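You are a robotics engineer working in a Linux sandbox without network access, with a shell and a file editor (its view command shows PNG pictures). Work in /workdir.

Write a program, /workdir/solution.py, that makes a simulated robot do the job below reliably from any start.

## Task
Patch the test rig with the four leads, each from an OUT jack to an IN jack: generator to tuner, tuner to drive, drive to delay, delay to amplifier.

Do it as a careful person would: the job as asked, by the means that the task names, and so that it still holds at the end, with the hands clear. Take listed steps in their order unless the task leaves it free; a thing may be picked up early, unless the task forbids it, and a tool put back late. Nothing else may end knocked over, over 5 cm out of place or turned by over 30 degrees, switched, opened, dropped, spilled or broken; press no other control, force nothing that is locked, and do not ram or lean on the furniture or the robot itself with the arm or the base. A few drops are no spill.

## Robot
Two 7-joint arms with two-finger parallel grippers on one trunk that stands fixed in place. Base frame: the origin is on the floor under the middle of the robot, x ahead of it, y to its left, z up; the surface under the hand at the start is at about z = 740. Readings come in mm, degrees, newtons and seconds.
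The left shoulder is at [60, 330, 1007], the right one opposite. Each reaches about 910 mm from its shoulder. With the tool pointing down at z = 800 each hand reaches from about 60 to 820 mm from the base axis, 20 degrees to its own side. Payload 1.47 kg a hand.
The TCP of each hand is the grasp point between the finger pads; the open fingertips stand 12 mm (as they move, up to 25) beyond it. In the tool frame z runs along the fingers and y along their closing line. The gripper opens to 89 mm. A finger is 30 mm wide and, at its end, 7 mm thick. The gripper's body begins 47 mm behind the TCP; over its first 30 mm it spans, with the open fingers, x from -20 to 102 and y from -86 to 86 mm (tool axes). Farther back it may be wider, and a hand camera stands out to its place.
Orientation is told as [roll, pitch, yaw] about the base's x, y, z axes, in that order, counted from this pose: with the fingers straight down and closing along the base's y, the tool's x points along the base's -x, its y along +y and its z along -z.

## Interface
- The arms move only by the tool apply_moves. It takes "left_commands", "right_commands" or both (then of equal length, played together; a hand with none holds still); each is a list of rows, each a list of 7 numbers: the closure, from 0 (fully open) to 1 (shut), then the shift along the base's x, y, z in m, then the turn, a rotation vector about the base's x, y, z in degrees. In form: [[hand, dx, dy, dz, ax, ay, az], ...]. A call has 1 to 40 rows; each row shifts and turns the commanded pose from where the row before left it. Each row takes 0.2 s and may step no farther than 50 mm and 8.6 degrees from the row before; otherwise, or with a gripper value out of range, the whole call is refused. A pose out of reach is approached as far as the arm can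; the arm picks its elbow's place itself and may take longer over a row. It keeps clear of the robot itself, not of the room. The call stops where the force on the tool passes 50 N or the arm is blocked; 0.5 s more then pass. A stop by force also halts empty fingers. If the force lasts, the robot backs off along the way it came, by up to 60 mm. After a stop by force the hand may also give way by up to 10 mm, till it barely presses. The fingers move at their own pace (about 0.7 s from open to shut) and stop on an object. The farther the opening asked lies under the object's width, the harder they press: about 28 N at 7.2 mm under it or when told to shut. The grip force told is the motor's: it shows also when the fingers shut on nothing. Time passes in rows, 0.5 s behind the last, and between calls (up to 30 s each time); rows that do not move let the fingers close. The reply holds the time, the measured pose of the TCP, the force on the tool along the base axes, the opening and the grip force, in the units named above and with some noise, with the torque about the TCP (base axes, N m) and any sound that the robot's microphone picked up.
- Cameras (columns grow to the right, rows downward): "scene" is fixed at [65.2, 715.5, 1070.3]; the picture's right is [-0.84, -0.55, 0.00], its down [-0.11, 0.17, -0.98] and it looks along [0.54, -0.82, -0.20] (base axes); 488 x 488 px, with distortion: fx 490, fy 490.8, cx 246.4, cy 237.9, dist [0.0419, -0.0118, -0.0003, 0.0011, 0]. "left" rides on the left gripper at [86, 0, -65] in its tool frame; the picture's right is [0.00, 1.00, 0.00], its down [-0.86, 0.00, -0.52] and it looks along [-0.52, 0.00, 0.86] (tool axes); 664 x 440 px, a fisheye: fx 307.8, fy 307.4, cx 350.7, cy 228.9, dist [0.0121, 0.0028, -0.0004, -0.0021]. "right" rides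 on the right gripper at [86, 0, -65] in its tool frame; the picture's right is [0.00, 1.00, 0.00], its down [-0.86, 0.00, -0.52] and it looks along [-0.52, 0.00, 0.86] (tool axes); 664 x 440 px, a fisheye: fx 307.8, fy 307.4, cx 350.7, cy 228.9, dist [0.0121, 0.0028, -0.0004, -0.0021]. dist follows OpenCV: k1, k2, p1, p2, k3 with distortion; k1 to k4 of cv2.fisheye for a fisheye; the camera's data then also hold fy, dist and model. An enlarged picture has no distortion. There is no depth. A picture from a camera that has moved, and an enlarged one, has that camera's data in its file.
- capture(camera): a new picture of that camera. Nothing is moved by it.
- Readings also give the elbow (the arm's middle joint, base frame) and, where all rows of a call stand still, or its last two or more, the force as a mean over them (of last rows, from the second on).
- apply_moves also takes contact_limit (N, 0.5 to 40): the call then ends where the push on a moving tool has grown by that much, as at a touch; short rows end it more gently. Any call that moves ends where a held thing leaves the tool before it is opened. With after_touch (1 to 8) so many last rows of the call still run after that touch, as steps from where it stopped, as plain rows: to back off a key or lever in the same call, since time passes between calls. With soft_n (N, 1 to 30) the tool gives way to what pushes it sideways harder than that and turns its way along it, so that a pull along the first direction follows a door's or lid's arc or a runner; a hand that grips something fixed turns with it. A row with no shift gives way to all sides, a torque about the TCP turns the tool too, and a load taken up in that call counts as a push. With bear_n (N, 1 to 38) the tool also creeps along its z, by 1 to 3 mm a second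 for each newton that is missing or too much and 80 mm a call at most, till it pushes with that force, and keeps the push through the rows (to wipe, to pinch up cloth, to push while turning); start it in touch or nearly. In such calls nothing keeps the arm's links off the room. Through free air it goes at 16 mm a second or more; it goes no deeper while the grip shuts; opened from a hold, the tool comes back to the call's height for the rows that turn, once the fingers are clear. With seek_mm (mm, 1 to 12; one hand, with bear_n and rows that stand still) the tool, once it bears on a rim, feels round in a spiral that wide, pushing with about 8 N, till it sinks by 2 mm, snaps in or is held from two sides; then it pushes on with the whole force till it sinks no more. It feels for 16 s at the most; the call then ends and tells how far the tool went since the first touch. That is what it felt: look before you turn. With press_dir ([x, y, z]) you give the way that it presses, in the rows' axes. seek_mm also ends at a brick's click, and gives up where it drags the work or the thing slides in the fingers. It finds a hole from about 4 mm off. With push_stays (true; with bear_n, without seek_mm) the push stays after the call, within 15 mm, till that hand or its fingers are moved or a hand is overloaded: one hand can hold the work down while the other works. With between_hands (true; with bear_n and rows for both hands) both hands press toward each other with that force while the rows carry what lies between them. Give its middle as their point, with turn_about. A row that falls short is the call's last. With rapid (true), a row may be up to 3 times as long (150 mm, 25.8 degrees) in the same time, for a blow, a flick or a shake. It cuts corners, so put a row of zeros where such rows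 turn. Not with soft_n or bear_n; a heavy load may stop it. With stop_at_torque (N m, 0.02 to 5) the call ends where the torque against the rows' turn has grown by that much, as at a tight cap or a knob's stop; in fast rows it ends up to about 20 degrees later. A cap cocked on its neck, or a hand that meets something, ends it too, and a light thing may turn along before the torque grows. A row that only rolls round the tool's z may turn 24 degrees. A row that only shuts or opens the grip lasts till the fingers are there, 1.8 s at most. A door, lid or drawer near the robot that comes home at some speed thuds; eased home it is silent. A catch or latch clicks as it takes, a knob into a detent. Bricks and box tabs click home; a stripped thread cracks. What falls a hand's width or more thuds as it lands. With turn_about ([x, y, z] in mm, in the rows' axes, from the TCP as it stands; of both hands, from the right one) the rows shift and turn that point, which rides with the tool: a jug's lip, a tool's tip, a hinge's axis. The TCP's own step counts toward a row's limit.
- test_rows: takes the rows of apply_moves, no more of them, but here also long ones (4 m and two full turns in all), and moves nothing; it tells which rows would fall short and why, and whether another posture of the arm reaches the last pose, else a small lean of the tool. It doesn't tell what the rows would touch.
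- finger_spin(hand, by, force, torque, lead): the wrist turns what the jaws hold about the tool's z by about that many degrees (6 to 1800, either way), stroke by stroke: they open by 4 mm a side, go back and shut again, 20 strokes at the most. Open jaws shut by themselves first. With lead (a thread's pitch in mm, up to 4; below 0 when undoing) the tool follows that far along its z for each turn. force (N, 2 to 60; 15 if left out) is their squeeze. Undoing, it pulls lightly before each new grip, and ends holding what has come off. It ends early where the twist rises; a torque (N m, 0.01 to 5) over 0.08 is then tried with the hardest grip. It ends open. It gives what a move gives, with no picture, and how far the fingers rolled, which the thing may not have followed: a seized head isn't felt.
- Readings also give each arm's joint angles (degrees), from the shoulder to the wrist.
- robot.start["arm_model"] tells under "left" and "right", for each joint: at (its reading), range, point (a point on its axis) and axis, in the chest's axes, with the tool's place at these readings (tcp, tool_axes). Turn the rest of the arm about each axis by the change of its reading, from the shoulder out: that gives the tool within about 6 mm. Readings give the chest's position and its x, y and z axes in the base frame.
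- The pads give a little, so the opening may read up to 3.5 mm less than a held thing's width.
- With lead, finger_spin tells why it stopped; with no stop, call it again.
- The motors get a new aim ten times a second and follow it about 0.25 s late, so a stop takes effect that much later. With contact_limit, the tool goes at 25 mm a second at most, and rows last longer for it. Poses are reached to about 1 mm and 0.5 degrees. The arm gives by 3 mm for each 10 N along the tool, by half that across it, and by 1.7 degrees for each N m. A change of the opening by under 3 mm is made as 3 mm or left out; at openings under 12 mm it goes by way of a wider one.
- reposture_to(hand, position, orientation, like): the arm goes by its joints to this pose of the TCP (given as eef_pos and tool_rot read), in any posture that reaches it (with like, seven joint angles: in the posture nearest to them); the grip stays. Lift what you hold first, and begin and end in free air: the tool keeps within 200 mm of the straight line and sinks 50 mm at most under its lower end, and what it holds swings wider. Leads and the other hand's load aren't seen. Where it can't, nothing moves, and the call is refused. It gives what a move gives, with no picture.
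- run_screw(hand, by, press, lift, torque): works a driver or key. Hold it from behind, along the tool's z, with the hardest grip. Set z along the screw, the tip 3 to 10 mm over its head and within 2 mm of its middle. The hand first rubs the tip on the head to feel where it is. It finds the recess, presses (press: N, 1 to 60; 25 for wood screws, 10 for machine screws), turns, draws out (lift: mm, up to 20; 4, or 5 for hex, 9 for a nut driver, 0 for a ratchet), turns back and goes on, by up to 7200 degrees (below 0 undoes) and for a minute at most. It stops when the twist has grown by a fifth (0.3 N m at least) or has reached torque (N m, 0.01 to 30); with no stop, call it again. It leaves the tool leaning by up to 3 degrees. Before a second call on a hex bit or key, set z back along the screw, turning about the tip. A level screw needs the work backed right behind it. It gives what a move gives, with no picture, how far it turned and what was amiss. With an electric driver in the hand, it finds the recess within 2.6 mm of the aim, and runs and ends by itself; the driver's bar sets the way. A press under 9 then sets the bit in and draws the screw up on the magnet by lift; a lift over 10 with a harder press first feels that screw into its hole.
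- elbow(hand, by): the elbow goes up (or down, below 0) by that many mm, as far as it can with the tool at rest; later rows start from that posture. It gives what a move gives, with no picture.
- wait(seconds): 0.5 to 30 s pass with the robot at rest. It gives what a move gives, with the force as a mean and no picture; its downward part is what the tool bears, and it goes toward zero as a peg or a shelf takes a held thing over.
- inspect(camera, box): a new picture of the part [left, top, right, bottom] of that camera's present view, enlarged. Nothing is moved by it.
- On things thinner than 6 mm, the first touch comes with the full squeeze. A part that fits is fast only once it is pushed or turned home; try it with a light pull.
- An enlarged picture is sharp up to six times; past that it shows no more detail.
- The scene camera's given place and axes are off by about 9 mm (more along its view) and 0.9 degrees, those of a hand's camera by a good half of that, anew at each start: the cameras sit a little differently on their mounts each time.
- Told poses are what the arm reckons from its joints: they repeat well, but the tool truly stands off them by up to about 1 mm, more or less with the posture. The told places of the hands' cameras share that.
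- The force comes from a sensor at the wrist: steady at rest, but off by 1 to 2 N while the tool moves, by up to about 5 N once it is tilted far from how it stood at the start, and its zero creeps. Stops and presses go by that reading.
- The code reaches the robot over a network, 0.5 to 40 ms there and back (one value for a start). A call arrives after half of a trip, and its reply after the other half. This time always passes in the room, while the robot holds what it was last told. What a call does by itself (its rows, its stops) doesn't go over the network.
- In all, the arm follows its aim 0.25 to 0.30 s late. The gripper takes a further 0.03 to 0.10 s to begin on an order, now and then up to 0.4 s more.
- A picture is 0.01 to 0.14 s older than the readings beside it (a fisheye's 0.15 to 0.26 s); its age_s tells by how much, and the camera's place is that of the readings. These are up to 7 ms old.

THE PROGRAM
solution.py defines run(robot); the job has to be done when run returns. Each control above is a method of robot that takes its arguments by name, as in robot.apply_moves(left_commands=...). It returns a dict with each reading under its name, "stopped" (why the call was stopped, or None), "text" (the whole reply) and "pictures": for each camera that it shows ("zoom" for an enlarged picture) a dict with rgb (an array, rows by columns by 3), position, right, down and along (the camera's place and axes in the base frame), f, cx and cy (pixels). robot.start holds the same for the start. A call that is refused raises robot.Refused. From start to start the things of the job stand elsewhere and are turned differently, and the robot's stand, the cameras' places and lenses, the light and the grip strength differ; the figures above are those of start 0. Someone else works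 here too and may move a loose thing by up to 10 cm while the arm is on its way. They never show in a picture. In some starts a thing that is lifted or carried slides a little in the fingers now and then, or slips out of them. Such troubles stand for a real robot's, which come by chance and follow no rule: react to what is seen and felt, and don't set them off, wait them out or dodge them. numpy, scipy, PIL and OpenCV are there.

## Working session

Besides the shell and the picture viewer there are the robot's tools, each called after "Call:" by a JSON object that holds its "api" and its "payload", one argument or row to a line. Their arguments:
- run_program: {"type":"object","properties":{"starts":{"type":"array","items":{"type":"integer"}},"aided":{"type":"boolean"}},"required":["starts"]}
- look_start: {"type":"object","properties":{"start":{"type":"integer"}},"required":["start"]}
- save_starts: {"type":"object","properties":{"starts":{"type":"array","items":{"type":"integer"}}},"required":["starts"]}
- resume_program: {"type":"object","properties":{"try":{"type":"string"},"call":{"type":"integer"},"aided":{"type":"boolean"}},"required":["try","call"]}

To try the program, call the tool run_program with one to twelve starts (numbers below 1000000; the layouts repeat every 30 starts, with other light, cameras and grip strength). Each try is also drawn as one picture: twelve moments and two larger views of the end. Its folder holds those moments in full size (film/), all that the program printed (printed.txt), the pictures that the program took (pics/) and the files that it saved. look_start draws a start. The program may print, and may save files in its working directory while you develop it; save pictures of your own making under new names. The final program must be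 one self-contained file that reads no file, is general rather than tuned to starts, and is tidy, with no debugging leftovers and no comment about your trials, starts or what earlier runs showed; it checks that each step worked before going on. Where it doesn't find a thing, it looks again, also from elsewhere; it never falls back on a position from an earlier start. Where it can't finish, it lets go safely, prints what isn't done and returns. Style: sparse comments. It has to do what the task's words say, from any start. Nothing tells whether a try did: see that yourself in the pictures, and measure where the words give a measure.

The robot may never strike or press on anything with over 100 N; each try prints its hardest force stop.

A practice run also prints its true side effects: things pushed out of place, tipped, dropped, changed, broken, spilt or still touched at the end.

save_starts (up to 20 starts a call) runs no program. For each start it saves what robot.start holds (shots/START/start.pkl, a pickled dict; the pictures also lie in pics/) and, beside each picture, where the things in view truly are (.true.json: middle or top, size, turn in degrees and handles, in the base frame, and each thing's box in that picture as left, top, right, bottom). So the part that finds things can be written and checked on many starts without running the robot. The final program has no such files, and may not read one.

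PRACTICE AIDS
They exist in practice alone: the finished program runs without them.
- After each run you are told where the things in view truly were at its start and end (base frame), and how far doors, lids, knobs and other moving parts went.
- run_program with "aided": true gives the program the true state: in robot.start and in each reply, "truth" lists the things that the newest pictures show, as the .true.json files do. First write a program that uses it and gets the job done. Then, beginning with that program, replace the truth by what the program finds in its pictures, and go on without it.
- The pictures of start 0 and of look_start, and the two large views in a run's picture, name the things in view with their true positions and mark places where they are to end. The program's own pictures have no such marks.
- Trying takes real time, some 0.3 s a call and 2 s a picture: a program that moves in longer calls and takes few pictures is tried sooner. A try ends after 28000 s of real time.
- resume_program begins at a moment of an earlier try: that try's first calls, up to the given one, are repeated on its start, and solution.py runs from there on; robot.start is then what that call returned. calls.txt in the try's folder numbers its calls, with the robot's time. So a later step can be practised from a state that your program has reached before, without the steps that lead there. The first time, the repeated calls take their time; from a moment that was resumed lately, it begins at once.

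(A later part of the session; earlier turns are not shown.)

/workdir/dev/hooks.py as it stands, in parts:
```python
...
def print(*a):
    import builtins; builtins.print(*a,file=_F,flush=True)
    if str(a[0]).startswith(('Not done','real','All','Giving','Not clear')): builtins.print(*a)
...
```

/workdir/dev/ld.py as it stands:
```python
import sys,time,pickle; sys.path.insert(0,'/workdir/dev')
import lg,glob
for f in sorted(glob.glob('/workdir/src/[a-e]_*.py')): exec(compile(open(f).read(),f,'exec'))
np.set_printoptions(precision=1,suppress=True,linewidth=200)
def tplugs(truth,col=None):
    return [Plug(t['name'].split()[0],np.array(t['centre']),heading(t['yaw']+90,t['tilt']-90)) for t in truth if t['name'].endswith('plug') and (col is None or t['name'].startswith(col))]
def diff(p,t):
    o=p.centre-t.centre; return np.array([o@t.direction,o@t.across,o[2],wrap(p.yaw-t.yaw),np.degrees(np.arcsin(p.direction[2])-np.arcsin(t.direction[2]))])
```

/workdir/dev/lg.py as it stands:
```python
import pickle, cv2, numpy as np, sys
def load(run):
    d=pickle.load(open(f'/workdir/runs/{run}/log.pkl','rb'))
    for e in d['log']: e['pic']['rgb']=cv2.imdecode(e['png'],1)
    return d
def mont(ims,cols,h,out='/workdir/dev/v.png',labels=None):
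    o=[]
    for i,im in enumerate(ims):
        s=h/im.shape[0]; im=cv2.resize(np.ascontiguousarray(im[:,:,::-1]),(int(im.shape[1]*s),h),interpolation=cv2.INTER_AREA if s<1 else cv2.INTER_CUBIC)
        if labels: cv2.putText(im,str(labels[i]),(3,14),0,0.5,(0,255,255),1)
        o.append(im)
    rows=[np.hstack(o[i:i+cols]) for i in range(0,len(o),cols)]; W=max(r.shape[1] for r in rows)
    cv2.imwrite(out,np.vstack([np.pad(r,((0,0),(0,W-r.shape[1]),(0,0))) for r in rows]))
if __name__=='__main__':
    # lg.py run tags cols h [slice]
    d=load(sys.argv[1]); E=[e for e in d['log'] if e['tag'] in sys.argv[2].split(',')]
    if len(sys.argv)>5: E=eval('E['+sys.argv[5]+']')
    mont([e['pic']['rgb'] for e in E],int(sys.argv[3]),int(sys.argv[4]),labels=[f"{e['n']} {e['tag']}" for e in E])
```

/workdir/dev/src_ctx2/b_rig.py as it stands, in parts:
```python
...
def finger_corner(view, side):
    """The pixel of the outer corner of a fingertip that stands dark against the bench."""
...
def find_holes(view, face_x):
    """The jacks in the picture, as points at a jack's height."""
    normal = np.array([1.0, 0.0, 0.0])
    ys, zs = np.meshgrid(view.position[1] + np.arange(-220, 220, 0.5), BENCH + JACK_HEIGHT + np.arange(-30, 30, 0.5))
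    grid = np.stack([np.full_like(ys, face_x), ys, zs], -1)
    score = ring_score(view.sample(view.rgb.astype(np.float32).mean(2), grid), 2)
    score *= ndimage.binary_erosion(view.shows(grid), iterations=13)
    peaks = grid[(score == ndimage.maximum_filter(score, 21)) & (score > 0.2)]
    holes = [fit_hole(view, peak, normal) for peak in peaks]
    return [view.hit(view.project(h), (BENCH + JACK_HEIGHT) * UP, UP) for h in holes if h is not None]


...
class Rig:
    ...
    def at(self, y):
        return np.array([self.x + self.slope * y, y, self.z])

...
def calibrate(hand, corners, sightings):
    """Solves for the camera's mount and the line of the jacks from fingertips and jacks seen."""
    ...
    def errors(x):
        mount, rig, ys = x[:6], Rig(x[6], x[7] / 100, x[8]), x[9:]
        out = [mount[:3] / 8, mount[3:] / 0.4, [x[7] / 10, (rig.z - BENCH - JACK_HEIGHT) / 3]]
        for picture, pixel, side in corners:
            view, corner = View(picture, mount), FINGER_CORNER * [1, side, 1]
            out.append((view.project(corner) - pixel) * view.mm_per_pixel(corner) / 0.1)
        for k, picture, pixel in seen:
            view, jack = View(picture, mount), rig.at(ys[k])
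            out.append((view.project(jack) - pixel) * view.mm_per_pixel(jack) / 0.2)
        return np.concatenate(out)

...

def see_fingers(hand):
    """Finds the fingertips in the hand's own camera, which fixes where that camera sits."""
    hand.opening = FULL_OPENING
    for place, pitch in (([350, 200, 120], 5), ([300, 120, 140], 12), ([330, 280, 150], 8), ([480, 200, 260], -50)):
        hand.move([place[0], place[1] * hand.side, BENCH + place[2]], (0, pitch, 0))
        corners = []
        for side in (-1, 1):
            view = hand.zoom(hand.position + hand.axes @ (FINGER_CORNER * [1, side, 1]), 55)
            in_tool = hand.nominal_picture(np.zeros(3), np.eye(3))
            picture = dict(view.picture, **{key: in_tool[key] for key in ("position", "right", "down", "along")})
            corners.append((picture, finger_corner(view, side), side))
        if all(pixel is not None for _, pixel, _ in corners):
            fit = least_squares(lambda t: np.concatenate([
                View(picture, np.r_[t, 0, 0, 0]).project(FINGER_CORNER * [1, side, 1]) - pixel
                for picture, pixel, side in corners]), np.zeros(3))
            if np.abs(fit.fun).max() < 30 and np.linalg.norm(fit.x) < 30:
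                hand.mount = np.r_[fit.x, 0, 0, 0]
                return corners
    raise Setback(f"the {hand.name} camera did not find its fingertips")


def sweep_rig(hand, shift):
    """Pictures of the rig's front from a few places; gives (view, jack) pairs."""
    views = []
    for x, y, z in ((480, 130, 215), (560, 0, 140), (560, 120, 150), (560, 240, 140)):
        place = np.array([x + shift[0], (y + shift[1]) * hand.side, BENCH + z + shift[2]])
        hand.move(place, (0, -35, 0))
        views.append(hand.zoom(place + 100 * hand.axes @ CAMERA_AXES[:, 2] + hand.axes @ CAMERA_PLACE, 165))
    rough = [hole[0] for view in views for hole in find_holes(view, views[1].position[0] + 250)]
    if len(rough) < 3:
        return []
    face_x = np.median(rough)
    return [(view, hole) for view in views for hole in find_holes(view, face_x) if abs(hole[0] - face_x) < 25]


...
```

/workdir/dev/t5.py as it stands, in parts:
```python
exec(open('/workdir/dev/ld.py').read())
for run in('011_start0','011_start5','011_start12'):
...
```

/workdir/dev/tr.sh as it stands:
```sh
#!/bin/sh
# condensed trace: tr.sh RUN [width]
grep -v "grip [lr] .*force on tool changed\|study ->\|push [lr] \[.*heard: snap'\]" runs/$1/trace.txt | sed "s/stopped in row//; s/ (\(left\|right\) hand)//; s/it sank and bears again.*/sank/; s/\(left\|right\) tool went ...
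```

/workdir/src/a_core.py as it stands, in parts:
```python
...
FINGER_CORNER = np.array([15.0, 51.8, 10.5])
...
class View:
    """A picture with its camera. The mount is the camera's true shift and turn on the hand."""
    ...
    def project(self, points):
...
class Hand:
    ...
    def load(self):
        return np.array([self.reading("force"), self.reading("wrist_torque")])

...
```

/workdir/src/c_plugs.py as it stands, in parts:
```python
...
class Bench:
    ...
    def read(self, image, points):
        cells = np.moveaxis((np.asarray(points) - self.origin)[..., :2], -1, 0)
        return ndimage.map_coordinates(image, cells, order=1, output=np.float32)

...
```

Call:
{"api": "run_program", "payload": {
  "starts": [33,31,34],
  "aided": true
}}

```text
start 33: the program ran to its end; ended at 2218 s after 1453 calls; force stops 0; side effects: none; picture: runs/016_start33/film.png
truly, at the start (base frame, mm): red patch lead middle [517.0, 273.0, 743.0]; red plug middle [640.0, 284.0, 747.0], turned -101.0 degrees; red plug middle [626.0, 215.0, 747.0], turned -101.0 degrees; yellow patch lead middle [485.0, 133.0, 743.0]; yellow plug middle [601.0, 174.0, 747.0], turned -87.0 degrees; yellow plug middle [605.0, 104.0, 747.0], turned -87.0 degrees; green patch lead middle [501.0, -29.0, 744.0]; green plug middle [603.0, 34.0, 747.0], turned -78.0 degrees; green plug middle [618.0, -34.0, 747.0], turned -78.0 degrees; purple patch lead middle [401.0, -74.0, 744.0]; purple plug middle [523.0, -55.0, 748.0], turned -98.0 degrees; purple plug middle [513.0, -125.0, 747.0], turned -98.0 degrees; cedar brace middle [520.0, 391.0, 745.0], turned 0.0 degrees; cedar brace middle [520.0, 433.0, 745.0], turned 0.0 degrees; cedar brace middle [600.0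, 391.0, 745.0], turned 0.0 degrees; finger brace middle [520.0, 475.0, 746.0], turned 0.0 degrees
truly, at the end (base frame, mm): red patch lead middle [517.0, 273.0, 743.0]; red plug middle [640.0, 284.0, 747.0], turned -101.0 degrees; red plug middle [626.0, 215.0, 747.0], turned -101.0 degrees; yellow patch lead middle [547.0, 57.0, 756.0]; yellow plug middle [602.0, 177.0, 747.0], turned -50.0 degrees; yellow plug middle [692.0, 32.0, 788.0], turned -90.0 degrees; green patch lead middle [501.0, -29.0, 744.0]; green plug middle [603.0, 34.0, 747.0], turned -78.0 degrees; green plug middle [618.0, -34.0, 747.0], turned -78.0 degrees; purple patch lead middle [577.0, -117.0, 765.0]; purple plug middle [691.0, -75.0, 788.0], turned -91.0 degrees; purple plug middle [692.0, -158.0, 788.0], turned -90.0 degrees; cedar brace middle [520.0, 391.0, 745.0], turned 0.0 degrees; cedar brace middle [520.0, 433.0, 745.0], turned 0.0 degrees; finger brace middle [520.0, 475.0, 746.0], turned 0.0 degrees; cedar brace middle [600.0, 391.0, 745.0], turned 0.0 degrees
Not done: generator to tuner, tuner to drive, drive to delay
real 2107 calls 1453

start 31: the program ran to its end; ended at 691 s after 405 calls; force stops 0; side effects: none; picture: runs/016_start31/film.png
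truly, at the start (base frame, mm): red patch lead middle [490.0, 287.0, 743.0]; red plug middle [613.0, 273.0, 747.0], turned -113.0 degrees; red plug middle [585.0, 209.0, 747.0], turned -113.0 degrees; yellow patch lead middle [462.0, -22.0, 743.0]; yellow plug middle [557.0, 56.0, 747.0], turned -67.0 degrees; yellow plug middle [584.0, -8.0, 747.0], turned -67.0 degrees; green patch lead middle [526.0, -126.0, 743.0]; green plug middle [643.0, -89.0, 747.0], turned -89.0 degrees; green plug middle [645.0, -159.0, 747.0], turned -89.0 degrees; purple patch lead middle [447.0, -260.0, 743.0]; purple plug middle [555.0, -201.0, 747.0], turned -77.0 degrees; purple plug middle [570.0, -269.0, 747.0], turned -77.0 degrees; cedar brace middle [520.0, 341.0, 745.0], turned 0.0 degrees
truly, at the end (base frame, mm): red patch lead middle [585.0, 120.0, 768.0]; red plug middle [692.0, 220.0, 788.0], turned -90.0 degrees; red plug middle [692.0, 22.0, 788.0], turned -90.0 degrees; yellow patch lead middle [580.0, 56.0, 765.0]; yellow plug middle [692.0, 130.0, 788.0], turned -90.0 degrees; yellow plug middle [692.0, -18.0, 788.0], turned -90.0 degrees; green patch lead middle [581.0, 4.0, 768.0]; green plug middle [692.0, 90.0, 788.0], turned -90.0 degrees; green plug middle [691.0, -86.0, 788.0], turned -90.0 degrees; purple patch lead middle [576.0, -166.0, 765.0]; purple plug middle [691.0, -126.0, 788.0], turned -90.0 degrees; purple plug middle [691.0, -208.0, 788.0], turned -90.0 degrees; cedar brace middle [520.0, 341.0, 745.0], turned 0.0 degrees; cedar brace middle [520.0, 383.0, 745.0], turned 0.0 degrees; finger brace middle [520.0, 425.0, 746.0], turned 0.0 degrees; finger brace middle [520.0, 465.0, 746.0], turned 0.0 degrees
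All four leads are patched.
real 804 calls 405

start 34: the program ran to its end; ended at 8583 s after 5640 calls; force stops 0; side effects: none; picture: runs/016_start34/film.png
truly, at the start (base frame, mm): red patch lead middle [443.0, 241.0, 743.0]; red plug middle [566.0, 227.0, 747.0], turned -113.0 degrees; red plug middle [539.0, 163.0, 747.0], turned -113.0 degrees; yellow patch lead middle [519.0, 113.0, 743.0]; yellow plug middle [639.0, 80.0, 747.0], turned -123.0 degrees; yellow plug middle [600.0, 21.0, 747.0], turned -123.0 degrees; green patch lead middle [483.0, -71.0, 743.0]; green plug middle [607.0, -73.0, 747.0], turned -107.0 degrees; green plug middle [586.0, -140.0, 747.0], turned -107.0 degrees; purple patch lead middle [512.0, -228.0, 743.0]; purple plug middle [635.0, -236.0, 747.0], turned -110.0 degrees; purple plug middle [610.0, -302.0, 747.0], turned -110.0 degrees; cedar brace middle [520.0, 341.0, 745.0], turned 0.0 degrees; cedar brace middle [520.0, 383.0, 745.0], turned 0.0 degrees
truly, at the end (base frame, mm): red patch lead middle [584.0, 121.0, 768.0]; red plug middle [692.0, 220.0, 788.0], turned -90.0 degrees; red plug middle [690.0, 22.0, 788.0], turned -90.0 degrees; yellow patch lead middle [579.0, 53.0, 765.0]; yellow plug middle [692.0, 130.0, 788.0], turned -90.0 degrees; yellow plug middle [691.0, -18.0, 788.0], turned -90.0 degrees; green patch lead middle [483.0, -71.0, 743.0]; green plug middle [607.0, -73.0, 747.0], turned -107.0 degrees; green plug middle [586.0, -140.0, 747.0], turned -107.0 degrees; purple patch lead middle [512.0, -228.0, 743.0]; purple plug middle [635.0, -236.0, 747.0], turned -110.0 degrees; purple plug middle [610.0, -302.0, 747.0], turned -110.0 degrees; cedar brace middle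 [520.0, 341.0, 745.0], turned 0.0 degrees; cedar brace middle [520.0, 383.0, 745.0], turned 0.0 degrees; finger brace middle [520.0, 425.0, 746.0], turned 0.0 degrees; finger brace middle [520.0, 465.0, 746.0], turned 0.0 degrees
Not done: generator to tuner, drive to delay, delay to amplifier
real 8183 calls 5640
```

```bash
cd /workdir; sh dev/tr.sh 016_start31 200 | head -70
```

```text
[31] overview -> p[ 570 -270]y10r40 p[ 554 -201]y15r33 g[ 644 -160]y0r40 g[642 -90]y0r40 y[583 -10]y20r40 y[555 55]y25r40 r[583 207]y-25r40 r[611 272]y-20r40
[31] choose -> (yellow[583.3 -9.9]y20 tuner OUT@-18)
 true-nominal tip [ 2.4 -0.9 0.7] yaw 0.0 tilt 90 w 14.1
 seen-nominal tip [ 1.5 -1.1 0.1] dir [0.5 0.2] [0.65, 0.66]
[68] push r depth 31.3 snap [-1.3 -8.7 0. ] | 6:-0/0 8:-0/0 9:1/1 11:3/2 12:5/2 12:8/3 15:4/1 17:5/1 17:9/2 18:12/3 19:13/3 19:13/2 19:15/2 19:19/4 20:18/2 20:22/3 20:21/2 25:16/1 27:16/0 30:16/0 31:1
[73] gap r tuner OUT@-18 -> 0.3
[78] overview -> p[ 568 -271]y10r40 p[ 554 -200]y15r32 g[ 644 -159]y0r40 g[642 -88]y5r40 y[566 80]y45r40 r[583 207]y-25r40 r[611 272]y-20r40
[78] choose -> (yellow[566.5 80.4]y45 drive IN@130)
 true-nominal tip [1. 1.3 0.2] yaw 1.0 tilt 90 w 13.7
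 seen-nominal tip [0.7 0.1 0.1] dir [0.9 0.2] [0.66, 0.66]
[111] push l depth 30.2 snap [ 0. -10. 0.2] | 6:0/1 9:-0/0 10:0/1 11:3/1 12:6/2 14:3/0 16:4/1 18:5/2 18:8/2 19:11/2 20:14/4 20:14/2 23:11/1 25:12/1 27:11/1 28:12/0 30:13/1
[116] gap l drive IN@130 -> 0.5
[122] overview -> p[ 570 -270]y10r40 p[ 554 -201]y15r33 g[ 644 -160]y0r40 g[642 -90]y0r40 r[585 207]y-25r40 r[611 272]y-20r40
[122] choose -> (red[584.9 206.9]y-25 tuner IN@22)
 true-nominal tip [ 0.2 -0.1 1.2] yaw 0.0 tilt 90 w 14.1
 seen-nominal tip [0.4 0.1 0.5] dir [0.3 0.4] [0.64, 0.65]
[156] push l depth 29.9 snap [ 1.3 -9.4 0.5] | 6:0/0 8:-0/0 10:2/1 10:3/1 12:5/2 15:3/1 17:3/1 18:6/2 18:9/2 18:11/3 19:14/3 19:13/2 20:17/3 20:17/4 23:11/1 26:11/1 28:10/1 30:11/1
[161] gap l tuner IN@22 -> 1.0
[167] overview -> p[ 570 -270]y10r40 p[ 554 -202]y10r34 g[ 644 -161]y0r40 g[642 -91]y0r40 r[606 247]y60r40
[167] choose -> (red[606. 247.3]y60 generator OUT@220)
 true-nominal tip [0.1 0.5 1. ] yaw 1.0 tilt 90 w 13.7
 seen-nominal tip [0.2 0.1 0.2] dir [1.1 0.1] [0.62, 0.62]
[200] push l depth 30.7 snap [ 0.5 -9.9 -0.2] | 5:0/0 7:0/1 9:-0/0 11:2/1 12:5/2 13:6/2 15:4/0 18:5/1 18:7/2 19:10/2 20:12/2 20:16/3 21:17/2 23:13/0 25:14/0 27:14/0 29:14/0 31:16/1
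[205] gap l generator OUT@220 -> -0.3
[211] overview -> p[ 570 -270]y10r40 p[ 552 -201]y15r32 g[ 644 -160]y0r40 g[642 -90]y0r40
[211] choose -> (green[642. -90.3]y0 drive OUT@90)
 true-nominal tip [ 2. -0.4 0.5] yaw 0.0 tilt 90 w 14.1
 seen-nominal tip [ 0.7 -0.8 0.2] dir [0.4 0.2] [0.62, 0.63]
[249] push r depth 30.7 snap [ -1.3 -10.5 0.2] | 6:1/1 9:0/0 10:3/1 11:4/1 12:7/1 12:10/3 16:7/0 17:6/1 17:13/4 18:12/3 18:11/1 18:16/4 19:16/2 19:19/4 19:19/3 20:21/2 21:24/4 21:23/2 26:16/1 29:16/1 
[254] gap r drive OUT@90 -> 0.3
[259] overview -> p[ 570 -270]y10r40 p[ 554 -201]y15r40 g[ 628 -131]y-50r40
[259] choose -> (green[ 627.7 -131.1]y-50 delay IN@-86)
 true-nominal tip [ 0.5 -0.9 0.9] yaw -1.0 tilt 90 w 13.7
 seen-nominal tip [ 0.1 -1.4 0.5] dir [-0.5 0.5] [0.56, 0.57]
[294] push r depth 29.5 snap [ -1.8 -10.3 0.2] | 5:-0/1 8:-0/1 9:-0/0 11:3/2 12:5/2 14:6/2 15:6/1 17:6/1 18:9/2 19:9/2 19:12/1 20:18/3 20:17/2 20:20/3 21:21/3 24:16/1 26:16/0 28:17/1 30:16/1
[299] gap r delay IN@-86 -> 1.5
[304] overview -> p[ 570 -271]y10r40 p[ 554 -200]y15r40
[304] choose -> (purple[ 553.6 -199.8]y15 delay OUT@-126)
 true-nominal tip [ 2.2 -1. 0.4] yaw 0.0 tilt 90 w 14.1
 seen-nominal tip [ 0.6 -1.2 -0.1] dir [ 0.3 -0.1] [0.55, 0.56]
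[339] push r depth 28.5 snap [-0.4 -9.3 -0.4] | 6:1/1 8:0/0 10:1/1 11:5/2 11:7/2 14:6/1 16:6/1 17:7/1 18:10/3 18:13/3 18:16/4 19:17/4 19:17/3 19:19/2 23:17/1 25:17/1 27:17/1 29:17/1
[344] gap r delay OUT@-126 -> 1.4
[349] overview -> p[ 574 -273]y-50r40
[349] choose -> (purple[ 573.7 -272.6]y-50 amplifier IN@-208)
 true-nominal tip [-0.1 -1. 1. ] yaw 0.0 tilt 90 w 13.7
 seen-nominal tip [ 0.3 -1.6 0.7] dir [-0.1 0.4] [0.54, 0.55]
[382] push r depth 30.1 snap [ 0.5 -21.8 0.2] | 6:-0/0 7:0/0 10:0/0 11:1/0 13:4/2 15:4/1 17:3/2 18:5/1 19:8/2 20:10/2 21:12/2 22:12/2 25:13/1 27:12/1 29:12/2 30:13/1
[387] gap r amplifier IN@-208 -> 0.3
[389] gap r amplifier IN@-208 -> 0.5
[391] gap r delay OUT@-126 -> 1.3
[393] gap r delay IN@-86 -> 0.6
[395] gap r tuner OUT@-18 -> -0.3
[398] gap l tuner IN@22 -> 1.2
[400] gap l drive OUT@90 -> 1.2
[402] gap l drive IN@130 -> 1.0
[404] gap l generator OUT@220 -> 0.4
All four leads are patched.
real 804 calls 405
```

```bash
cd /workdir && sh dev/tr.sh 016_start33 170 | head -50; echo; sh dev/tr.sh 016_start34 170 | grep -v "nominal" | head -50;  grep -h "Trying" runs/016_start3[34]/trace.txt | cut -c1-80 | sort | uniq -c
```

```text
[31] overview -> p[ 510 -122]y-5r31 p[520 -52]y-5r25 g[616 -32]y15r40 g[604 34]y10r40 y[606 104]y0r40 y[602 175]y5r35 r[626 216]y-10r33 r[640 284]y-10r40
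[31] choose -> (purple[ 510. -122.4]y-5 amplifier IN@-157)
 true-nominal tip [1.8 0.1 0.2] yaw 0.0 tilt 90 w 14.0
 seen-nominal tip [0. 0.6 0.5] dir [0.1 0.3] [0.62, 0.62]
[65] push r depth 31.0 snap [ -1.1 -20.7 0.2] | 5:0/0 8:-0/0 9:-0/1 11:2/0 13:1/0 14:5/2 16:5/1 17:5/1 19:6/0 19:9/2 20:12/2 21:13/1 23:12/1 25:13/2 27:12/1 29:11/1 31:11
[70] gap r amplifier IN@-157 -> 0.4
[75] overview -> p[538 -46]y60r7 g[616 -33]y15r40 g[604 34]y10r40 y[606 104]y0r40 y[602 175]y5r35 r[628 216]y-10r34 r[640 284]y-10r40
[75] choose -> (purple[538. -45.6]y60 delay OUT@-75)
[80] carry r purple[537.7 -46.1]y59 along -12 G[531.6 -56.3]y59o20 lift 4.8 to G[576.8 -88.2]y30o0
 [88] let_go r [577. -88.5 770.1] [ 0. 0. 30.1] F [ 0.6 -0.2 0. ] w 13.6 [' 11: TOUCH
[97] overview -> p[588 -78]y35r36 g[616 -32]y15r22 g[604 32]y10r40 y[606 104]y0r40 y[602 175]y5r35 r[628 216]y-10r34 r[640 284]y-10r40
[97] choose -> (purple[587.8 -78.3]y35 delay OUT@-75)
 true-nominal tip [ 1. -0.4 0.1] yaw 0.0 tilt 90 w 13.6
 seen-nominal tip [-0.3 0.7 0.4] dir [0.6 0.6] [0.58, 0.59]
[130] push r depth 30.2 snap [ -0.7 -10.4 -0.5] | 6:0/0 8:0/0 10:0/0 11:3/1 12:5/1 14:4/1 17:4/1 18:5/1 19:8/2 19:11/3 20:12/2 21:13/3 21:16/2 24:15/2 25:15/1 28:14/1 30:
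[135] gap r delay OUT@-75 -> 0.2
[140] overview -> g[616 -35]y10r25 g[604 34]y10r40 y[606 104]y0r40 y[602 175]y5r35 r[628 216]y-10r34 r[640 284]y-10r40
[140] choose -> (yellow[606. 103.8]y0 tuner OUT@33)
 true-nominal tip [-0.4 0.5 0.1] yaw 1.0 tilt 90 w 14.0
 seen-nominal tip [-0.2 0.5 0.2] dir [0.8 0.4] [0.62, 0.63]
[171] push l depth 28.3 snap [ 1. -9.5 0.2] | 6:0/0 8:0/0 9:1/1 11:3/1 13:3/0 15:3/1 17:3/1 18:7/1 18:9/2 19:11/3 19:12/2 22:10/1 24:10/0 26:9/0 28:10/1
[176] gap l tuner OUT@33 -> 3.2
[205] push l depth 36.9 NOSNAP [ 1.2 -8.9 -0.3] | 26:0/0 26:5/2 26:8/3 27:8/2 28:9/2 28:14/4 28:15/4 28:15/2 28:20/4 28:21/3 28:22/3 28:23/2 28:27/4 28:27/4 28:28/3 28:32
 [207] release l [681.5 37.9 803.9] [ 1.8 -8.7 -0.1] F [-0.2 0.3 -0.2] w 26.4 [' 3: TOUCH
Trying again: the left hand did not get to [667. 37. 880.]: 3: the force on the tool changed by as much as was asked; the commanded pose now lies on the row's line, as fa
[210] gap l tuner OUT@33 -> 1.6
[238] push l depth 37.2 NOSNAP [ 0.6 -9.6 0. ] | 28:0/2 28:5/2 28:11/4 28:10/1 28:14/3 28:20/5 29:19/3 28:22/4 28:23/3 29:29/5 29:29/4 29:29/3 29:32/4 29:32/3 30:32/3 30:
 [240] release l [681.4 38.1 806.6] [ 0.9 -9.2 0. ] F [-0.9 -1.1 0.8] w 25.6 [' 3: TOUCH
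Trying again: the left hand did not get to [667. 38. 881.]: 3: the force on the tool changed by as much as was asked; the commanded pose now lies on the row's line, as fa
[243] gap l tuner OUT@33 -> 1.8
[270] push l depth 37.1 NOSNAP [ 0.5 -10.5 -0.1] | 29:2/1 28:6/2 29:13/4 29:11/3 29:15/3 29:18/4 29:16/2 29:21/4 29:24/4 29:24/3 29:29/5 29:27/3 29:31/3 29:32/3 30:33/2 3
 [272] release l [680.9 38.3 804.4] [ 1.4 -10.3 0. ] F [-0.7 -0.4 0.4] w 26.4 [' 3: TOUCH
Trying again: the left hand did not get to [667. 37. 879.]: 3: the force on the tool changed by as much as was asked; the commanded pose now lies on the row's line, as fa
[275] gap l tuner OUT@33 -> 2.4
[304] push l depth 37.2 NOSNAP [ 0.8 -7.8 -0.1] | 27:-0/1 27:3/1 27:10/5 27:10/3 27:9/2 27:14/4 27:17/4 27:16/3 27:21/4 27:21/3 27:22/3 27:26/4 28:27/3 28:28/3 28:28/2 29
 [306] release l [681.6 37. 805.7] [ 1.1 -7.9 0.1] F [-0.3 0.3 -0.2] w 25.6 [' 3: TOUCH
Trying again: the left hand did not get to [668. 37. 881.]: 3: the force on the tool changed by as much as was asked; the commanded pose now lies on the row's line, as fa
[309] gap l tuner OUT@33 -> 1.9
[339] push l depth 37.2 NOSNAP [ 0.9 -10.3 -0.2] | 28:2/1 28:6/2 28:11/3 28:11/2 28:16/4 28:17/4 28:17/2 28:21/3 28:24/4 28:24/3 28:29/4 28:31/5 28:31/3 28:30/2 29:33/3 3
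 [341] release l [681.1 38.2 805. ] [ 1.6 -10.3 -0.3] F [-1.4 0.2 0.7] w 26.4 [' 3: TOUCH
Trying again: the left hand did not get to [667. 35. 879.]: 3: the force on the tool changed by as much as was asked; the commanded pose now lies on the row's line, as fa
[344] gap l tuner OUT@33 -> 2.0
[375] push l depth 37.0 NOSNAP [ 1.9 -8.7 -0.3] | 27:0/0 27:5/2 27:11/5 27:9/2 27:13/4 27:13/2 27:19/4 28:20/4 27:21/3 27:23/3 28:24/3 27:27/4 28:27/3 28:30/4 28:31/4 28:
 [377] release l [681.5 35.9 806.1] [ 2.2 -8.7 -0.4] F [ 0. 0.4 -0.1] w 25.6 [' 3: TOUCH
Trying again: the left hand did not get to [668. 33. 881.]: 3: the force on the tool changed by as much as was asked; the commanded pose now lies on the row's line, as fa
[380] gap l tuner OUT@33 -> 2.0
[407] push l depth 36.7 NOSNAP [ 1.6 -10.5 -0.3] | 27:0/0 27:7/3 27:7/2 28:10/3 28:11/2 28:15/4 27:16/3 28:20/4 27:20/3 28:24/3 28:26/4 28:26/3 28:28/3 28:28/2 28:31/3 28
 [409] release l [680.6 37.3 804. ] [ 1.9 -9.8 -0.2] F [0.1 0.2 0. ] w 26.4 [' 3: TOUCH
Trying again: the left hand did not get to [667. 37. 879.]: 3: the force on the tool changed by as much as was asked; the commanded pose now lies on the row's line, as fa
[412] gap l tuner OUT@33 -> 1.7

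[31] overview -> p[ 609 -304]y-25r40 p[ 633 -237]y-20r40 g[ 583 -141]y-20r40 g[606 -74]y-15r40 y[602 18]y-35r40 y[640 76]y-35r40 r[541 160]y-25r8 r[567 227]y-20r40
[31] choose -> (yellow[601.8 17.8]y-35 tuner OUT@-19)
[70] push l depth 35.1 snap [ 0. -11.3 0.4] | 6:0/1 8:0/0 10:1/1 12:2/1 13:4/1 14:7/2 14:8/1 18:6/1 20:6/1 20:9/2 21:13/2 21:14/3 22:19/5 22:16/2 22:21/4 23:21/3 23:21/2 
 [72] release l [679.7 -13.8 822.8] [ 0.2 -12. 0.4] F [-1. 0.6 0.1] w 25.6 [' 4: TOUCH
Trying again: the left hand did not get to [664. -18. 886.]: 4: the force on the tool changed by as much as was asked; the commanded pose now lies on the row's line, as f
[79] overview -> p[ 609 -302]y-20r40 p[ 633 -236]y-20r40 g[ 586 -139]y-15r40 g[606 -73]y-15r37 y[644 79]y5r40 r[539 161]y-25r40 r[567 226]y-20r40
[79] choose -> (yellow[644. 79.3]y5 drive IN@129)
[110] push l depth 28.8 snap [ 0.8 -9.7 -0.1] | 6:0/0 8:0/0 10:-0/0 11:4/1 12:5/2 14:5/1 17:5/1 17:7/1 18:8/1 19:11/3 19:14/2 21:15/1 23:15/1 24:14/0 27:14/1 29:14/1
[115] gap l drive IN@129 -> 2.5
[159] push l depth 37.3 NOSNAP [ 1.4 -9.4 -0.1] | 28:1/3 28:5/2 28:10/4 28:9/2 28:14/3 28:12/2 28:19/4 29:18/3 28:19/2 29:23/3 29:25/3 29:25/3 28:26/2 29:31/3 29:32/3 29:
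 [161] release l [681. 131.9 806.1] [ 1.9 -9.1 -0.3] F [-2.6 3.5 2.9] w 26.7 [' 3: TOUCH
Trying again: the left hand did not get to [667. 131. 879.]: 3: the force on the tool changed by as much as was asked; the commanded pose now lies on the row's line, as f
[164] gap l drive IN@129 -> 1.8
[210] push l depth 37.1 NOSNAP [ 1.3 -7. -0.2] | 27:1/2 27:6/3 27:6/2 28:12/5 28:12/3 28:13/2 28:16/4 28:16/3 28:23/5 28:23/3 28:25/4 28:28/4 28:28/2 28:30/3 28:35/4 28:3
 [212] release l [682.1 133.1 808.3] [ 1.5 -6.7 -0.3] F [-2.9 4. 4.3] w 27.2 [' 3: TOUCH
Trying again: the left hand did not get to [668. 131. 881.]: 3: the force on the tool changed by as much as was asked; the commanded pose now lies on the row's line, as f
[215] gap l drive IN@129 -> 1.8
[262] push l depth 37.0 NOSNAP [ 0.6 -8.5 -0.1] | 28:1/3 28:4/3 28:10/5 28:12/4 28:10/2 28:14/3 28:17/3 28:18/3 28:18/2 28:22/4 28:24/4 28:24/2 28:28/3 28:29/3 28:30/3 28
 [264] release l [681.4 131.4 805.7] [ 0.9 -8. -0.2] F [ 0.6 -0.6 0.5] w 26.5 [' 3: TOUCH
Trying again: the left hand did not get to [668. 132. 880.]: 3: the force on the tool changed by as much as was asked; the commanded pose now lies on the row's line, as f
[267] gap l drive IN@129 -> 2.2
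[312] push l depth 37.8 NOSNAP [ 0.5 -7.5 -0.1] | 28:1/2 28:6/4 28:6/2 28:10/3 28:10/2 28:17/5 28:17/4 28:17/3 28:20/3 28:27/5 28:26/3 28:26/3 28:30/2 28:33/4 28:35/3 29:
 [314] release l [681.4 124.4 805.3] [ 0. -7.5 -0.3] F [ 0.3 -0.3 0.2] w 26.5 [' 3: TOUCH
Trying again: the left hand did not get to [668. 125. 881.]: 3: the force on the tool changed by as much as was asked; the commanded pose now lies on the row's line, as f
[317] gap l drive IN@129 -> 1.3
[361] push l depth 37.6 NOSNAP [ 2.6 -8.9 -0.4] | 29:1/2 29:6/4 29:6/2 29:9/3 29:12/3 29:12/2 29:17/4 29:15/2 29:22/3 29:26/4 29:26/3 29:32/4 29:31/3 29:35/3 29:37/5 29:3
 [363] release l [681.1 131.4 804.8] [ 2.9 -8.8 -0.4] F [ 0.5 -0.2 0.4] w 26.5 [' 3: TOUCH
Trying again: the left hand did not get to [667. 133. 880.]: 3: the force on the tool changed by as much as was asked; the commanded pose now lies on the row's line, as f
[366] gap l drive IN@129 -> 1.9
[414] push l depth 37.2 NOSNAP [ 1.4 -9.3 -0.3] | 28:1/2 28:6/4 28:5/3 28:9/4 28:10/3 28:17/6 28:17/4 28:15/3 28:19/3 28:23/4 28:23/3 28:26/3 28:26/3 28:33/4 28:32/3 28:3
 [416] release l [680.6 128.5 803.9] [ 1.3 -8.9 -0.5] F [ 0.3 -0.2 -0.1] w 26.5 [' 3: TOUCH
Trying again: the left hand did not get to [667. 129. 880.]: 3: the force on the tool changed by as much as was asked; the commanded pose now lies on the row's line, as f
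[419] gap l drive IN@129 -> 1.7
[466] push l depth 37.0 NOSNAP [ 2.4 -7.9 -0.4] | 28:1/2 28:4/3 28:5/2 29:10/3 28:10/3 28:12/3 28:11/2 29:14/2 28:22/5 29:21/3 28:21/2 29:28/5 29:28/3 29:28/2 29:32/2 29:
 [468] release l [681.5 133.9 805.4] [ 3. -7.4 -0.5] F [ 0.4 -0.4 0.3] w 26.5 [' 3: TOUCH
Trying again: the left hand did not get to [668. 134. 880.]: 3: the force on the tool changed by as much as was asked; the commanded pose now lies on the row's line, as f
[471] gap l drive IN@129 -> 2.4
 [519] push l [678.9 128.5 804.8] [ 4.4 -9.2 -0.7] F [-3.6 1.2 2.7] w 13.6 [' 4: arm was blocked; commanded pose is now measured ']
[519] push l depth 35.4 NOSNAP [ 4.4 -9.2 -0.7] | 27:1/2 27:5/2 27:10/3 27:12/4 27:14/3 27:12/2 27:16/2 27:22/5 27:21/3 27:25/3 27:28/4 27:28/4 27:28/2 27:32/3 27:35/4 27
[521] press_home l drive IN@129 2.4 -> None
[523] gap l drive IN@129 -> 1.1
[529] overview -> p[ 609 -303]y-25r40 p[ 633 -236]y-20r40 g[ 583 -140]y-20r40 g[606 -73]y-15r40 r[541 161]y-25r40 r[567 226]y-20r40
[529] choose -> (red[540.9 161.2]y-25 tuner IN@21)
[561] push l depth 29.5 snap [-0.1 -9. 0.4] | 6:0/0 8:0/0 10:0/0 12:2/1 13:4/2 14:4/1 16:4/1 18:4/0 19:7/1 20:10/2 21:12/3 23:11/2 24:12/2 26:13/1 28:12/1 30:13/1
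[566] gap l tuner IN@21 -> 1.4
[572] overview -> p[ 609 -302]y-20r40 p[ 633 -236]y-20r40 g[ 586 -139]y-15r40 g[606 -73]y-15r40 r[578 223]y60r40
[572] choose -> (red[578. 222.6]y60 generator OUT@219)
[601] push l depth 28.3 snap [-0.3 -9.6 -0.2] | 6:0/1 8:1/2 10:3/2 12:3/2 13:3/1 15:3/1 17:6/1 18:7/1 19:9/1 21:9/1 23:8/1 25:9/0 26:9/0 28:10/1
[606] gap l generator OUT@219 -> 2.6
 [642] push l [673.2 219.2 805.3] [ 2.6 -8.6 -0.4] F [-2.1 1.6 2.2] w 13.6 [' 4: arm was blocked; commanded pose is now measured ']
      1 Trying again: the left hand did not get to [664. -18. 886.]: stopped in row 4 (l
      1 Trying again: the left hand did not get to [667.  30. 880.]: stopped in row 3 (l
      1 Trying again: the left hand did not get to [667.  31. 879.]: stopped in row 3 (l
      1 Trying again: the left hand did not get to [667.  32. 879.]: stopped in row 2 (l
      3 Trying again: the left hand did not get to [667.  32. 880.]: stopped in row 2 (l
      1 Trying again: the left hand did not get to [667.  32. 880.]: stopped in row 3 (l
      1 Trying again: the left hand did not get to [667.  32. 882.]: stopped in row 3 (l
      1 Trying again: the left hand did not get to [667.  34. 880.]: stopped in row 3 (l
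      1 Trying again: the left hand did not get to [667.  35. 879.]: stopped in row 3 (l
      1 Trying again: the left hand did not get to [667.  37. 878.]: stopped in row 3 (l
      7 Trying again: the left hand did not get to [667.  37. 879.]: stopped in row 3 (l
      9 Trying again: the left hand did not get to [667.  37. 880.]: stopped in row 3 (l
      1 Trying again: the left hand did not get to [667.  37. 881.]: stopped in row 3 (l
      1 Trying again: the left hand did not get to [667.  38. 880.]: stopped in row 3 (l
      1 Trying again: the left hand did not get to [667.  38. 881.]: stopped in row 3 (l
      1 Trying again: the left hand did not get to [667. 129. 880.]: stopped in row 3 (l
      1 Trying again: the left hand did not get to [667. 131. 879.]: stopped in row 3 (l
      1 Trying again: the left hand did not get to [667. 133. 880.]: stopped in row 3 (l
      1 Trying again: the left hand did not get to [668.  33. 881.]: stopped in row 3 (l
      1 Trying again: the left hand did not get to [668.  34. 881.]: stopped in row 3 (l
      1 Trying again: the left hand did not get to [668.  36. 881.]: stopped in row 3 (l
      2 Trying again: the left hand did not get to [668.  37. 881.]: stopped in row 3 (l
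      2 Trying again: the left hand did not get to [668.  37. 882.]: stopped in row 3 (l
      1 Trying again: the left hand did not get to [668. 125. 881.]: stopped in row 3 (l
      1 Trying again: the left hand did not get to [668. 131. 881.]: stopped in row 3 (l
      1 Trying again: the left hand did not get to [668. 132. 880.]: stopped in row 3 (l
      1 Trying again: the left hand did not get to [668. 134. 880.]: stopped in row 3 (l
     31 Trying again: the plug does not go home in the generator OUT jack
```

```bash
cd /workdir && sed -n 1,12p runs/016_start34/trace.txt | cut -c1-420; grep -h "push l depth" runs/016_start34/trace.txt | sed -n 3p | cut -c1-700; grep -h "push l depth" runs/016_start33/trace.txt | sed -n 2p | cut -c1-700; grep -h "gap l gen" runs/016_start34/trace.txt | awk '{printf "%s ",$NF}'; grep "gripper_force" runs/016_start34/calls.txt | head -3; head -c 600 runs/016_start34/calls.txt; du -sh runs; df -h /workdir | tail -1
python3 - <<'EOF'
import pickle
for r in ('016_start31','016_start33','016_start34','014_start3','014_start5','014_start12','014_start15'):
    d=pickle.load(open(f'runs/{r}/log.pkl','rb')); print(r,{h:[round(float(x),3) for x in v] for h,v in d['rig'].items()},{h:v.round(1).tolist() for h,v in d['mount'].items()}, [ (e['read'][e['hand']+'_gripper_force']) for e in d['log'] if 'held' in e][:4])
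EOF
```

```text
[31] overview -> p[ 609 -304]y-25r40 p[ 633 -237]y-20r40 g[ 583 -141]y-20r40 g[606 -74]y-15r40 y[602  18]y-35r40 y[640  76]y-35r40 r[541 160]y-25r8 r[567 227]y-20r40
[31] choose -> (yellow[601.8  17.8 746.9]y-35 tuner OUT@-19)
[33] study -> (yellow[601.2  20.7 746.9]y-34 . .)
  [38] grip l [587.2  30.8 767.6] [  0.  -10.2 -34.2] F [ 0.  -0.2  0.6] w 19.6 ['stopped in row 25 (left hand): force on tool changed by as much as was asked; ']
   true-nominal tip [0.4 0.4 1.2] yaw -1.0 tilt 90 w 14.0
   seen-nominal tip [ 0.7 -0.1  1.3] dir [-1.7  0.7] [0.68, 0.69]
  [69] push l [677.6 -18.6 810.9] [  0.3 -11.2   0.3] F [-16.5  -0.5   0.3] w 14.0 ['heard: snap']
[70] push l depth 35.1 snap [  0.  -11.3   0.4] | 6:0/1 8:0/0 10:1/1 12:2/1 13:4/1 14:7/2 14:8/1 18:6/1 20:6/1 20:9/2 21:13/2 21:14/3 22:19/5 22:16/2 22:21/4 23:21/3 23:21/2 24:24/3 24:24/3 24:25/3 25:24/2 31:17/1 33:17/0 35:17/1
  [72] release l [679.7 -13.8 822.8] [  0.2 -12.    0.4] F [-1.   0.6  0.1] w 25.6 ['stopped in row 4 (left hand): force on tool changed by as much as was asked; c']
Trying again: the left hand did not get to [664. -18. 886.]: stopped in row 4 (left hand): the force on the tool changed by as much as was asked; the commanded pose now lies on the row's line, as far along as the tool got
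[79] overview -> p[ 609 -302]y-20r40 p[ 633 -236]y-20r40 g[ 586 -139]y-15r40 g[606 -73]y-15r37 y[644  79]y5r40 r[539 161]y-25r40 r[567 226]y-20r40
[79] choose -> (yellow[644.   79.3 746.9]y5 drive IN@129)
[159] push l depth 37.3 NOSNAP [ 1.4 -9.4 -0.1] | 28:1/3 28:5/2 28:10/4 28:9/2 28:14/3 28:12/2 28:19/4 29:18/3 28:19/2 29:23/3 29:25/3 29:25/3 28:26/2 29:31/3 29:32/3 29:32/2 29:34/2 29:34/2 29:34/1 29:37/2 29:37/2 29:38/2 29:39/2 29:39/2 30:39/2 31:39/2 31:39/1 31:40/2 31:39/1 31:39/1 33:38/0 33:39/1 34:39/1 34:39/1 34:39/1 35:39/1 35:39/1 36:39/1 36:39/1 36:39/1 37:39/1
[205] push l depth 36.9 NOSNAP [ 1.2 -8.9 -0.3] | 26:0/0 26:5/2 26:8/3 27:8/2 28:9/2 28:14/4 28:15/4 28:15/2 28:20/4 28:21/3 28:22/3 28:23/2 28:27/4 28:27/4 28:28/3 28:32/4 28:32/3 30:32/3 30:32/2 31:32/1 32:32/1 32:32/1 33:32/1 34:32/1 34:32/0 37:32/0
2.6 2.6 2.7 2.9 2.5 2.9 2.6 2.6 2.5 2.5 2.8 2.9 2.7 3.3 2.3 2.8 2.5 2.9 2.5 3.1 2.5 3.0 2.7 2.7 2.7 2.9 2.9 3.1 2.5 2.9 2.7 3.2 2.5 3.9 2.5 3.6 3.0 2.4 3.2 2.9 2.8 2.9 3.0 2.7 2.6 2.7 2.8 2.5 3.0 2.9 2.6 2.8 2.7 2.8 2.3 2.6 2.4 2.8 2.6 3.3 2.4 2.7 2.9 2.8 2.7 2.8 2.8 2.8 3.2 2.8 2.6 2.7 3.1 2.7 3.0 2.9 2.6 3.1 3.6 2.8 2.7 2.5 2.7 2.6 2.7 3.3 2.7 3.0 2.6 2.9 3.0 2.6 2.5 2.9 3.0 3.6 2.5 2.7 2.7 3.2 2.8 2.9 2.6 2.7 2.9 3.0 3.4 3.0 2.6 3.3 2.9 2.8 3.0 2.7 3.1 2.6 2.7 2.8 2.7 2.8 3.0 2.7 2.8 3.0 1 2.2 s apply_moves
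2 4.4 s apply_moves
3 6.3 s apply_moves
4 6.3 s inspect
5 6.4 s inspect
6 8.7 s apply_moves
7 8.7 s inspect
8 10.5 s apply_moves
9 10.5 s inspect
10 12.2 s apply_moves
11 12.2 s inspect
12 13.8 s apply_moves
13 13.8 s inspect
14 17.1 s apply_moves
15 19.1 s apply_moves
16 19.1 s inspect
17 19.2 s inspect
18 21.5 s apply_moves
19 21.5 s inspect
20 23.4 s apply_moves
21 23.4 s inspect
22 25.1 s apply_moves
23 25.1 s inspect
24 26.8 s apply_moves
25 26.8 s inspect
26 30.4 s apply_moves
27 32.8 s apply_moves
28 32.8 s capture
29 35.8 s apply_moves
30 38.0 s apply_moves
31 38.0 1.3G	runs
/dev/vda        252G  2.8G   79G   4% /
016_start31 {'right': [699.049, -0.002, 787.643], 'left': [700.047, -0.005, 788.012]} {'right': [-3.8, 1.2, -0.4, -0.4, -0.0, 0.2], 'left': [0.2, 0.5, 0.5, -0.5, -0.1, 0.3]} [28.6, 27.7, 27.8, 28.0]
016_start33 {'right': [698.07, -0.001, 788.263], 'left': [701.177, -0.01, 788.723]} {'right': [0.1, -1.1, -6.9, -0.3, 0.0, 0.3], 'left': [-4.0, -3.4, 0.1, -0.3, 0.3, -0.1]} [27.6, 27.6, 27.6]
016_start34 {'right': [697.733, -0.003, 788.024], 'left': [698.073, 0.016, 789.488]} {'right': [-4.3, 0.5, 4.9, -0.1, 0.3, -0.0], 'left': [2.5, -1.9, 8.0, -0.5, -0.4, 0.5]} [27.5, 28.4, 28.3, 28.0]
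014_start3 {'right': [700.825, 0.003, 788.364], 'left': [697.637, 0.001, 787.091]} {'right': [-2.9, 4.2, 6.4, -0.4, -0.1, -0.3], 'left': [2.3, 3.5, -8.4, 0.0, -0.4, -0.1]} [27.8, 28.2, 28.0, 27.8]
014_start5 {'right': [699.628, -0.002, 789.485], 'left': [699.477, -0.001, 788.207]} {'right': [5.7, -0.3, 14.0, 0.1, -0.2, -0.2], 'left': [-0.3, 1.4, 14.6, -0.4, 0.3, 0.0]} [28.2, 27.9, 27.9, 28.0]
014_start12 {'right': [701.698, 0.002, 788.202], 'left': [699.49, -0.001, 788.707]} {'right': [2.1, -1.8, 7.3, -0.4, -0.1, -0.3], 'left': [-1.4, -0.1, 5.2, -0.5, 0.2, 0.1]} [28.3, 27.6, 27.9, 27.4]
014_start15 {'right': [698.708, -0.002, 788.481], 'left': [701.289, -0.008, 787.652]} {'right': [-0.8, -2.9, -0.3, 0.0, 0.8, -0.6], 'left': [-2.2, -2.4, -11.9, -0.4, 0.4, -0.5]} [28.1, 28.4, 27.7, 28.5]
```

```bash
cd /workdir && cat dev/t5.py | head -20; cat > dev/t9.py <<'EOF'
exec(open('/workdir/dev/ld.py').read())
import inspect as I
src=open('/workdir/src/b_rig.py').read()
class H:
    def __init__(s,name): s.name=name; s.mount=np.zeros(6)
    nominal_picture=Hand.nominal_picture
import os
cache='/workdir/dev/cal.pkl'; C=pickle.load(open(cache,'rb')) if os.path.exists(cache) else {}
for run in sys.argv[1].split(','):
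    if run in C: continue
    d=lg.load(run); C[run]={}
    for name in('right','left'):
        h=H(name); E=[e for e in d['log'] if e['hand']==name]; h.lens=dict(E[0]['pic'])
        F=[e for e in E if e['tag']=='see_fingers'][-2:]; it=h.nominal_picture(np.zeros(3),np.eye(3)); corners=[]
        for e,side in zip(F,(-1,1)):
            corners.append((dict(e['pic'],rgb=None,**{k:it[k] for k in("position","right","down","along")}),finger_corner(View(e['pic']),side),side))
        fit=least_squares(lambda t:np.concatenate([View(p,np.r_[t,0,0,0]).project(FINGER_CORNER*[1,s,1])-px for p,px,s in corners]),np.zeros(3)); h.mount=np.r_[fit.x,0,0,0]
        views=[View(e['pic'],h.mount) for e in E if e['tag']=='sweep_rig']
        S=[(v,o) for v in views for o in find_holes(v,700) if abs(o[0]-700)<25]
        for v,o in S: v.picture=dict(v.picture,rgb=None); v.rgb=None
        C[run][name]=(h.mount,corners,[(v.picture,o) for v,o in S])
    pickle.dump(C,open(cache,'wb'))
for prior in (10,0.3,0.1):
    exec(src.replace('x[7] / 10,',f'x[7] / {prior},')); R=[]
    for run in C:
        for name,(m,c,S) in C[run].items():
            h=H(name); h.mount=m.copy(); calibrate(h,c,[(View(p,m),o) for p,o in S]); sd=1 if name=='left' else -1
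            R.append([h.rig.at(0)[0]-700,h.rig.at(200*sd)[0]-700,h.rig.z-788,h.rig.slope*100])
    R=np.array(R); print(prior,R.mean(0),R.std(0),np.abs(R).max(0)); print(R[:,0])
EOF
python3 dev/t9.py 016_start31,016_start33,014_start3,014_start5,014_start12,014_start15,013_start0,016_start34
```

```text
exec(open('/workdir/dev/ld.py').read())
for run in('011_start0','011_start5','011_start12'):
    d=lg.load(run)
    for e in [e for e in d['log'] if e['tag']=='top'][::2][:5]:
        v=View(e['pic'],d['mount'][e['hand']]); t0=time.time(); b=Bench(v,Rig(*d['rig'][e['hand']])); out=[]
        for c in COLOURS:
            T=tplugs(e['truth'],c)
            for p,s in b.plugs(c):
                t=min(T,key=lambda t:np.linalg.norm(t.centre-p.centre)) if T else None
                df=diff(p,t) if t else np.zeros(5)+99
                out.append(f"{c[0]}{p.centre[1]-v.position[1]:.0f}:{s:.2f}"+('' if np.abs(df[:2]).max()<4 and abs(df[3])<8 else str(df[[0,1,3]])))
        print(run,e['n'],f'{time.time()-t0:.1f}s',*out)
10 [-0.4 -0.5  0.4 -0.1] [1.3 1.  0.6 0.6] [2.3 2.2 1.5 1.6]
[-1.   0.1 -1.9  1.2  0.8 -2.3 -0.4 -0.5  1.7 -0.5 -1.3  1.3  1.3 -1.  -2.3 -1.9]
0.3 [-0.4 -0.5  0.3 -0. ] [1.2 1.  0.6 0.5] [2.3 2.2 1.4 1.4]
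[-0.9 -0.  -1.9  0.8  0.7 -2.3 -0.3 -0.6  1.6 -0.5 -1.2  1.1  1.3 -1.  -2.3 -1.7]
0.1 [-0.5 -0.5  0.3 -0. ] [1.1 1.  0.5 0.1] [2.3 2.2 1.4 0.4]
[-0.8 -0.4 -1.8 -0.1  0.5 -2.3 -0.2 -0.6  1.5 -0.6 -1.1  0.8  1.2 -0.8 -2.1 -0.9]
```

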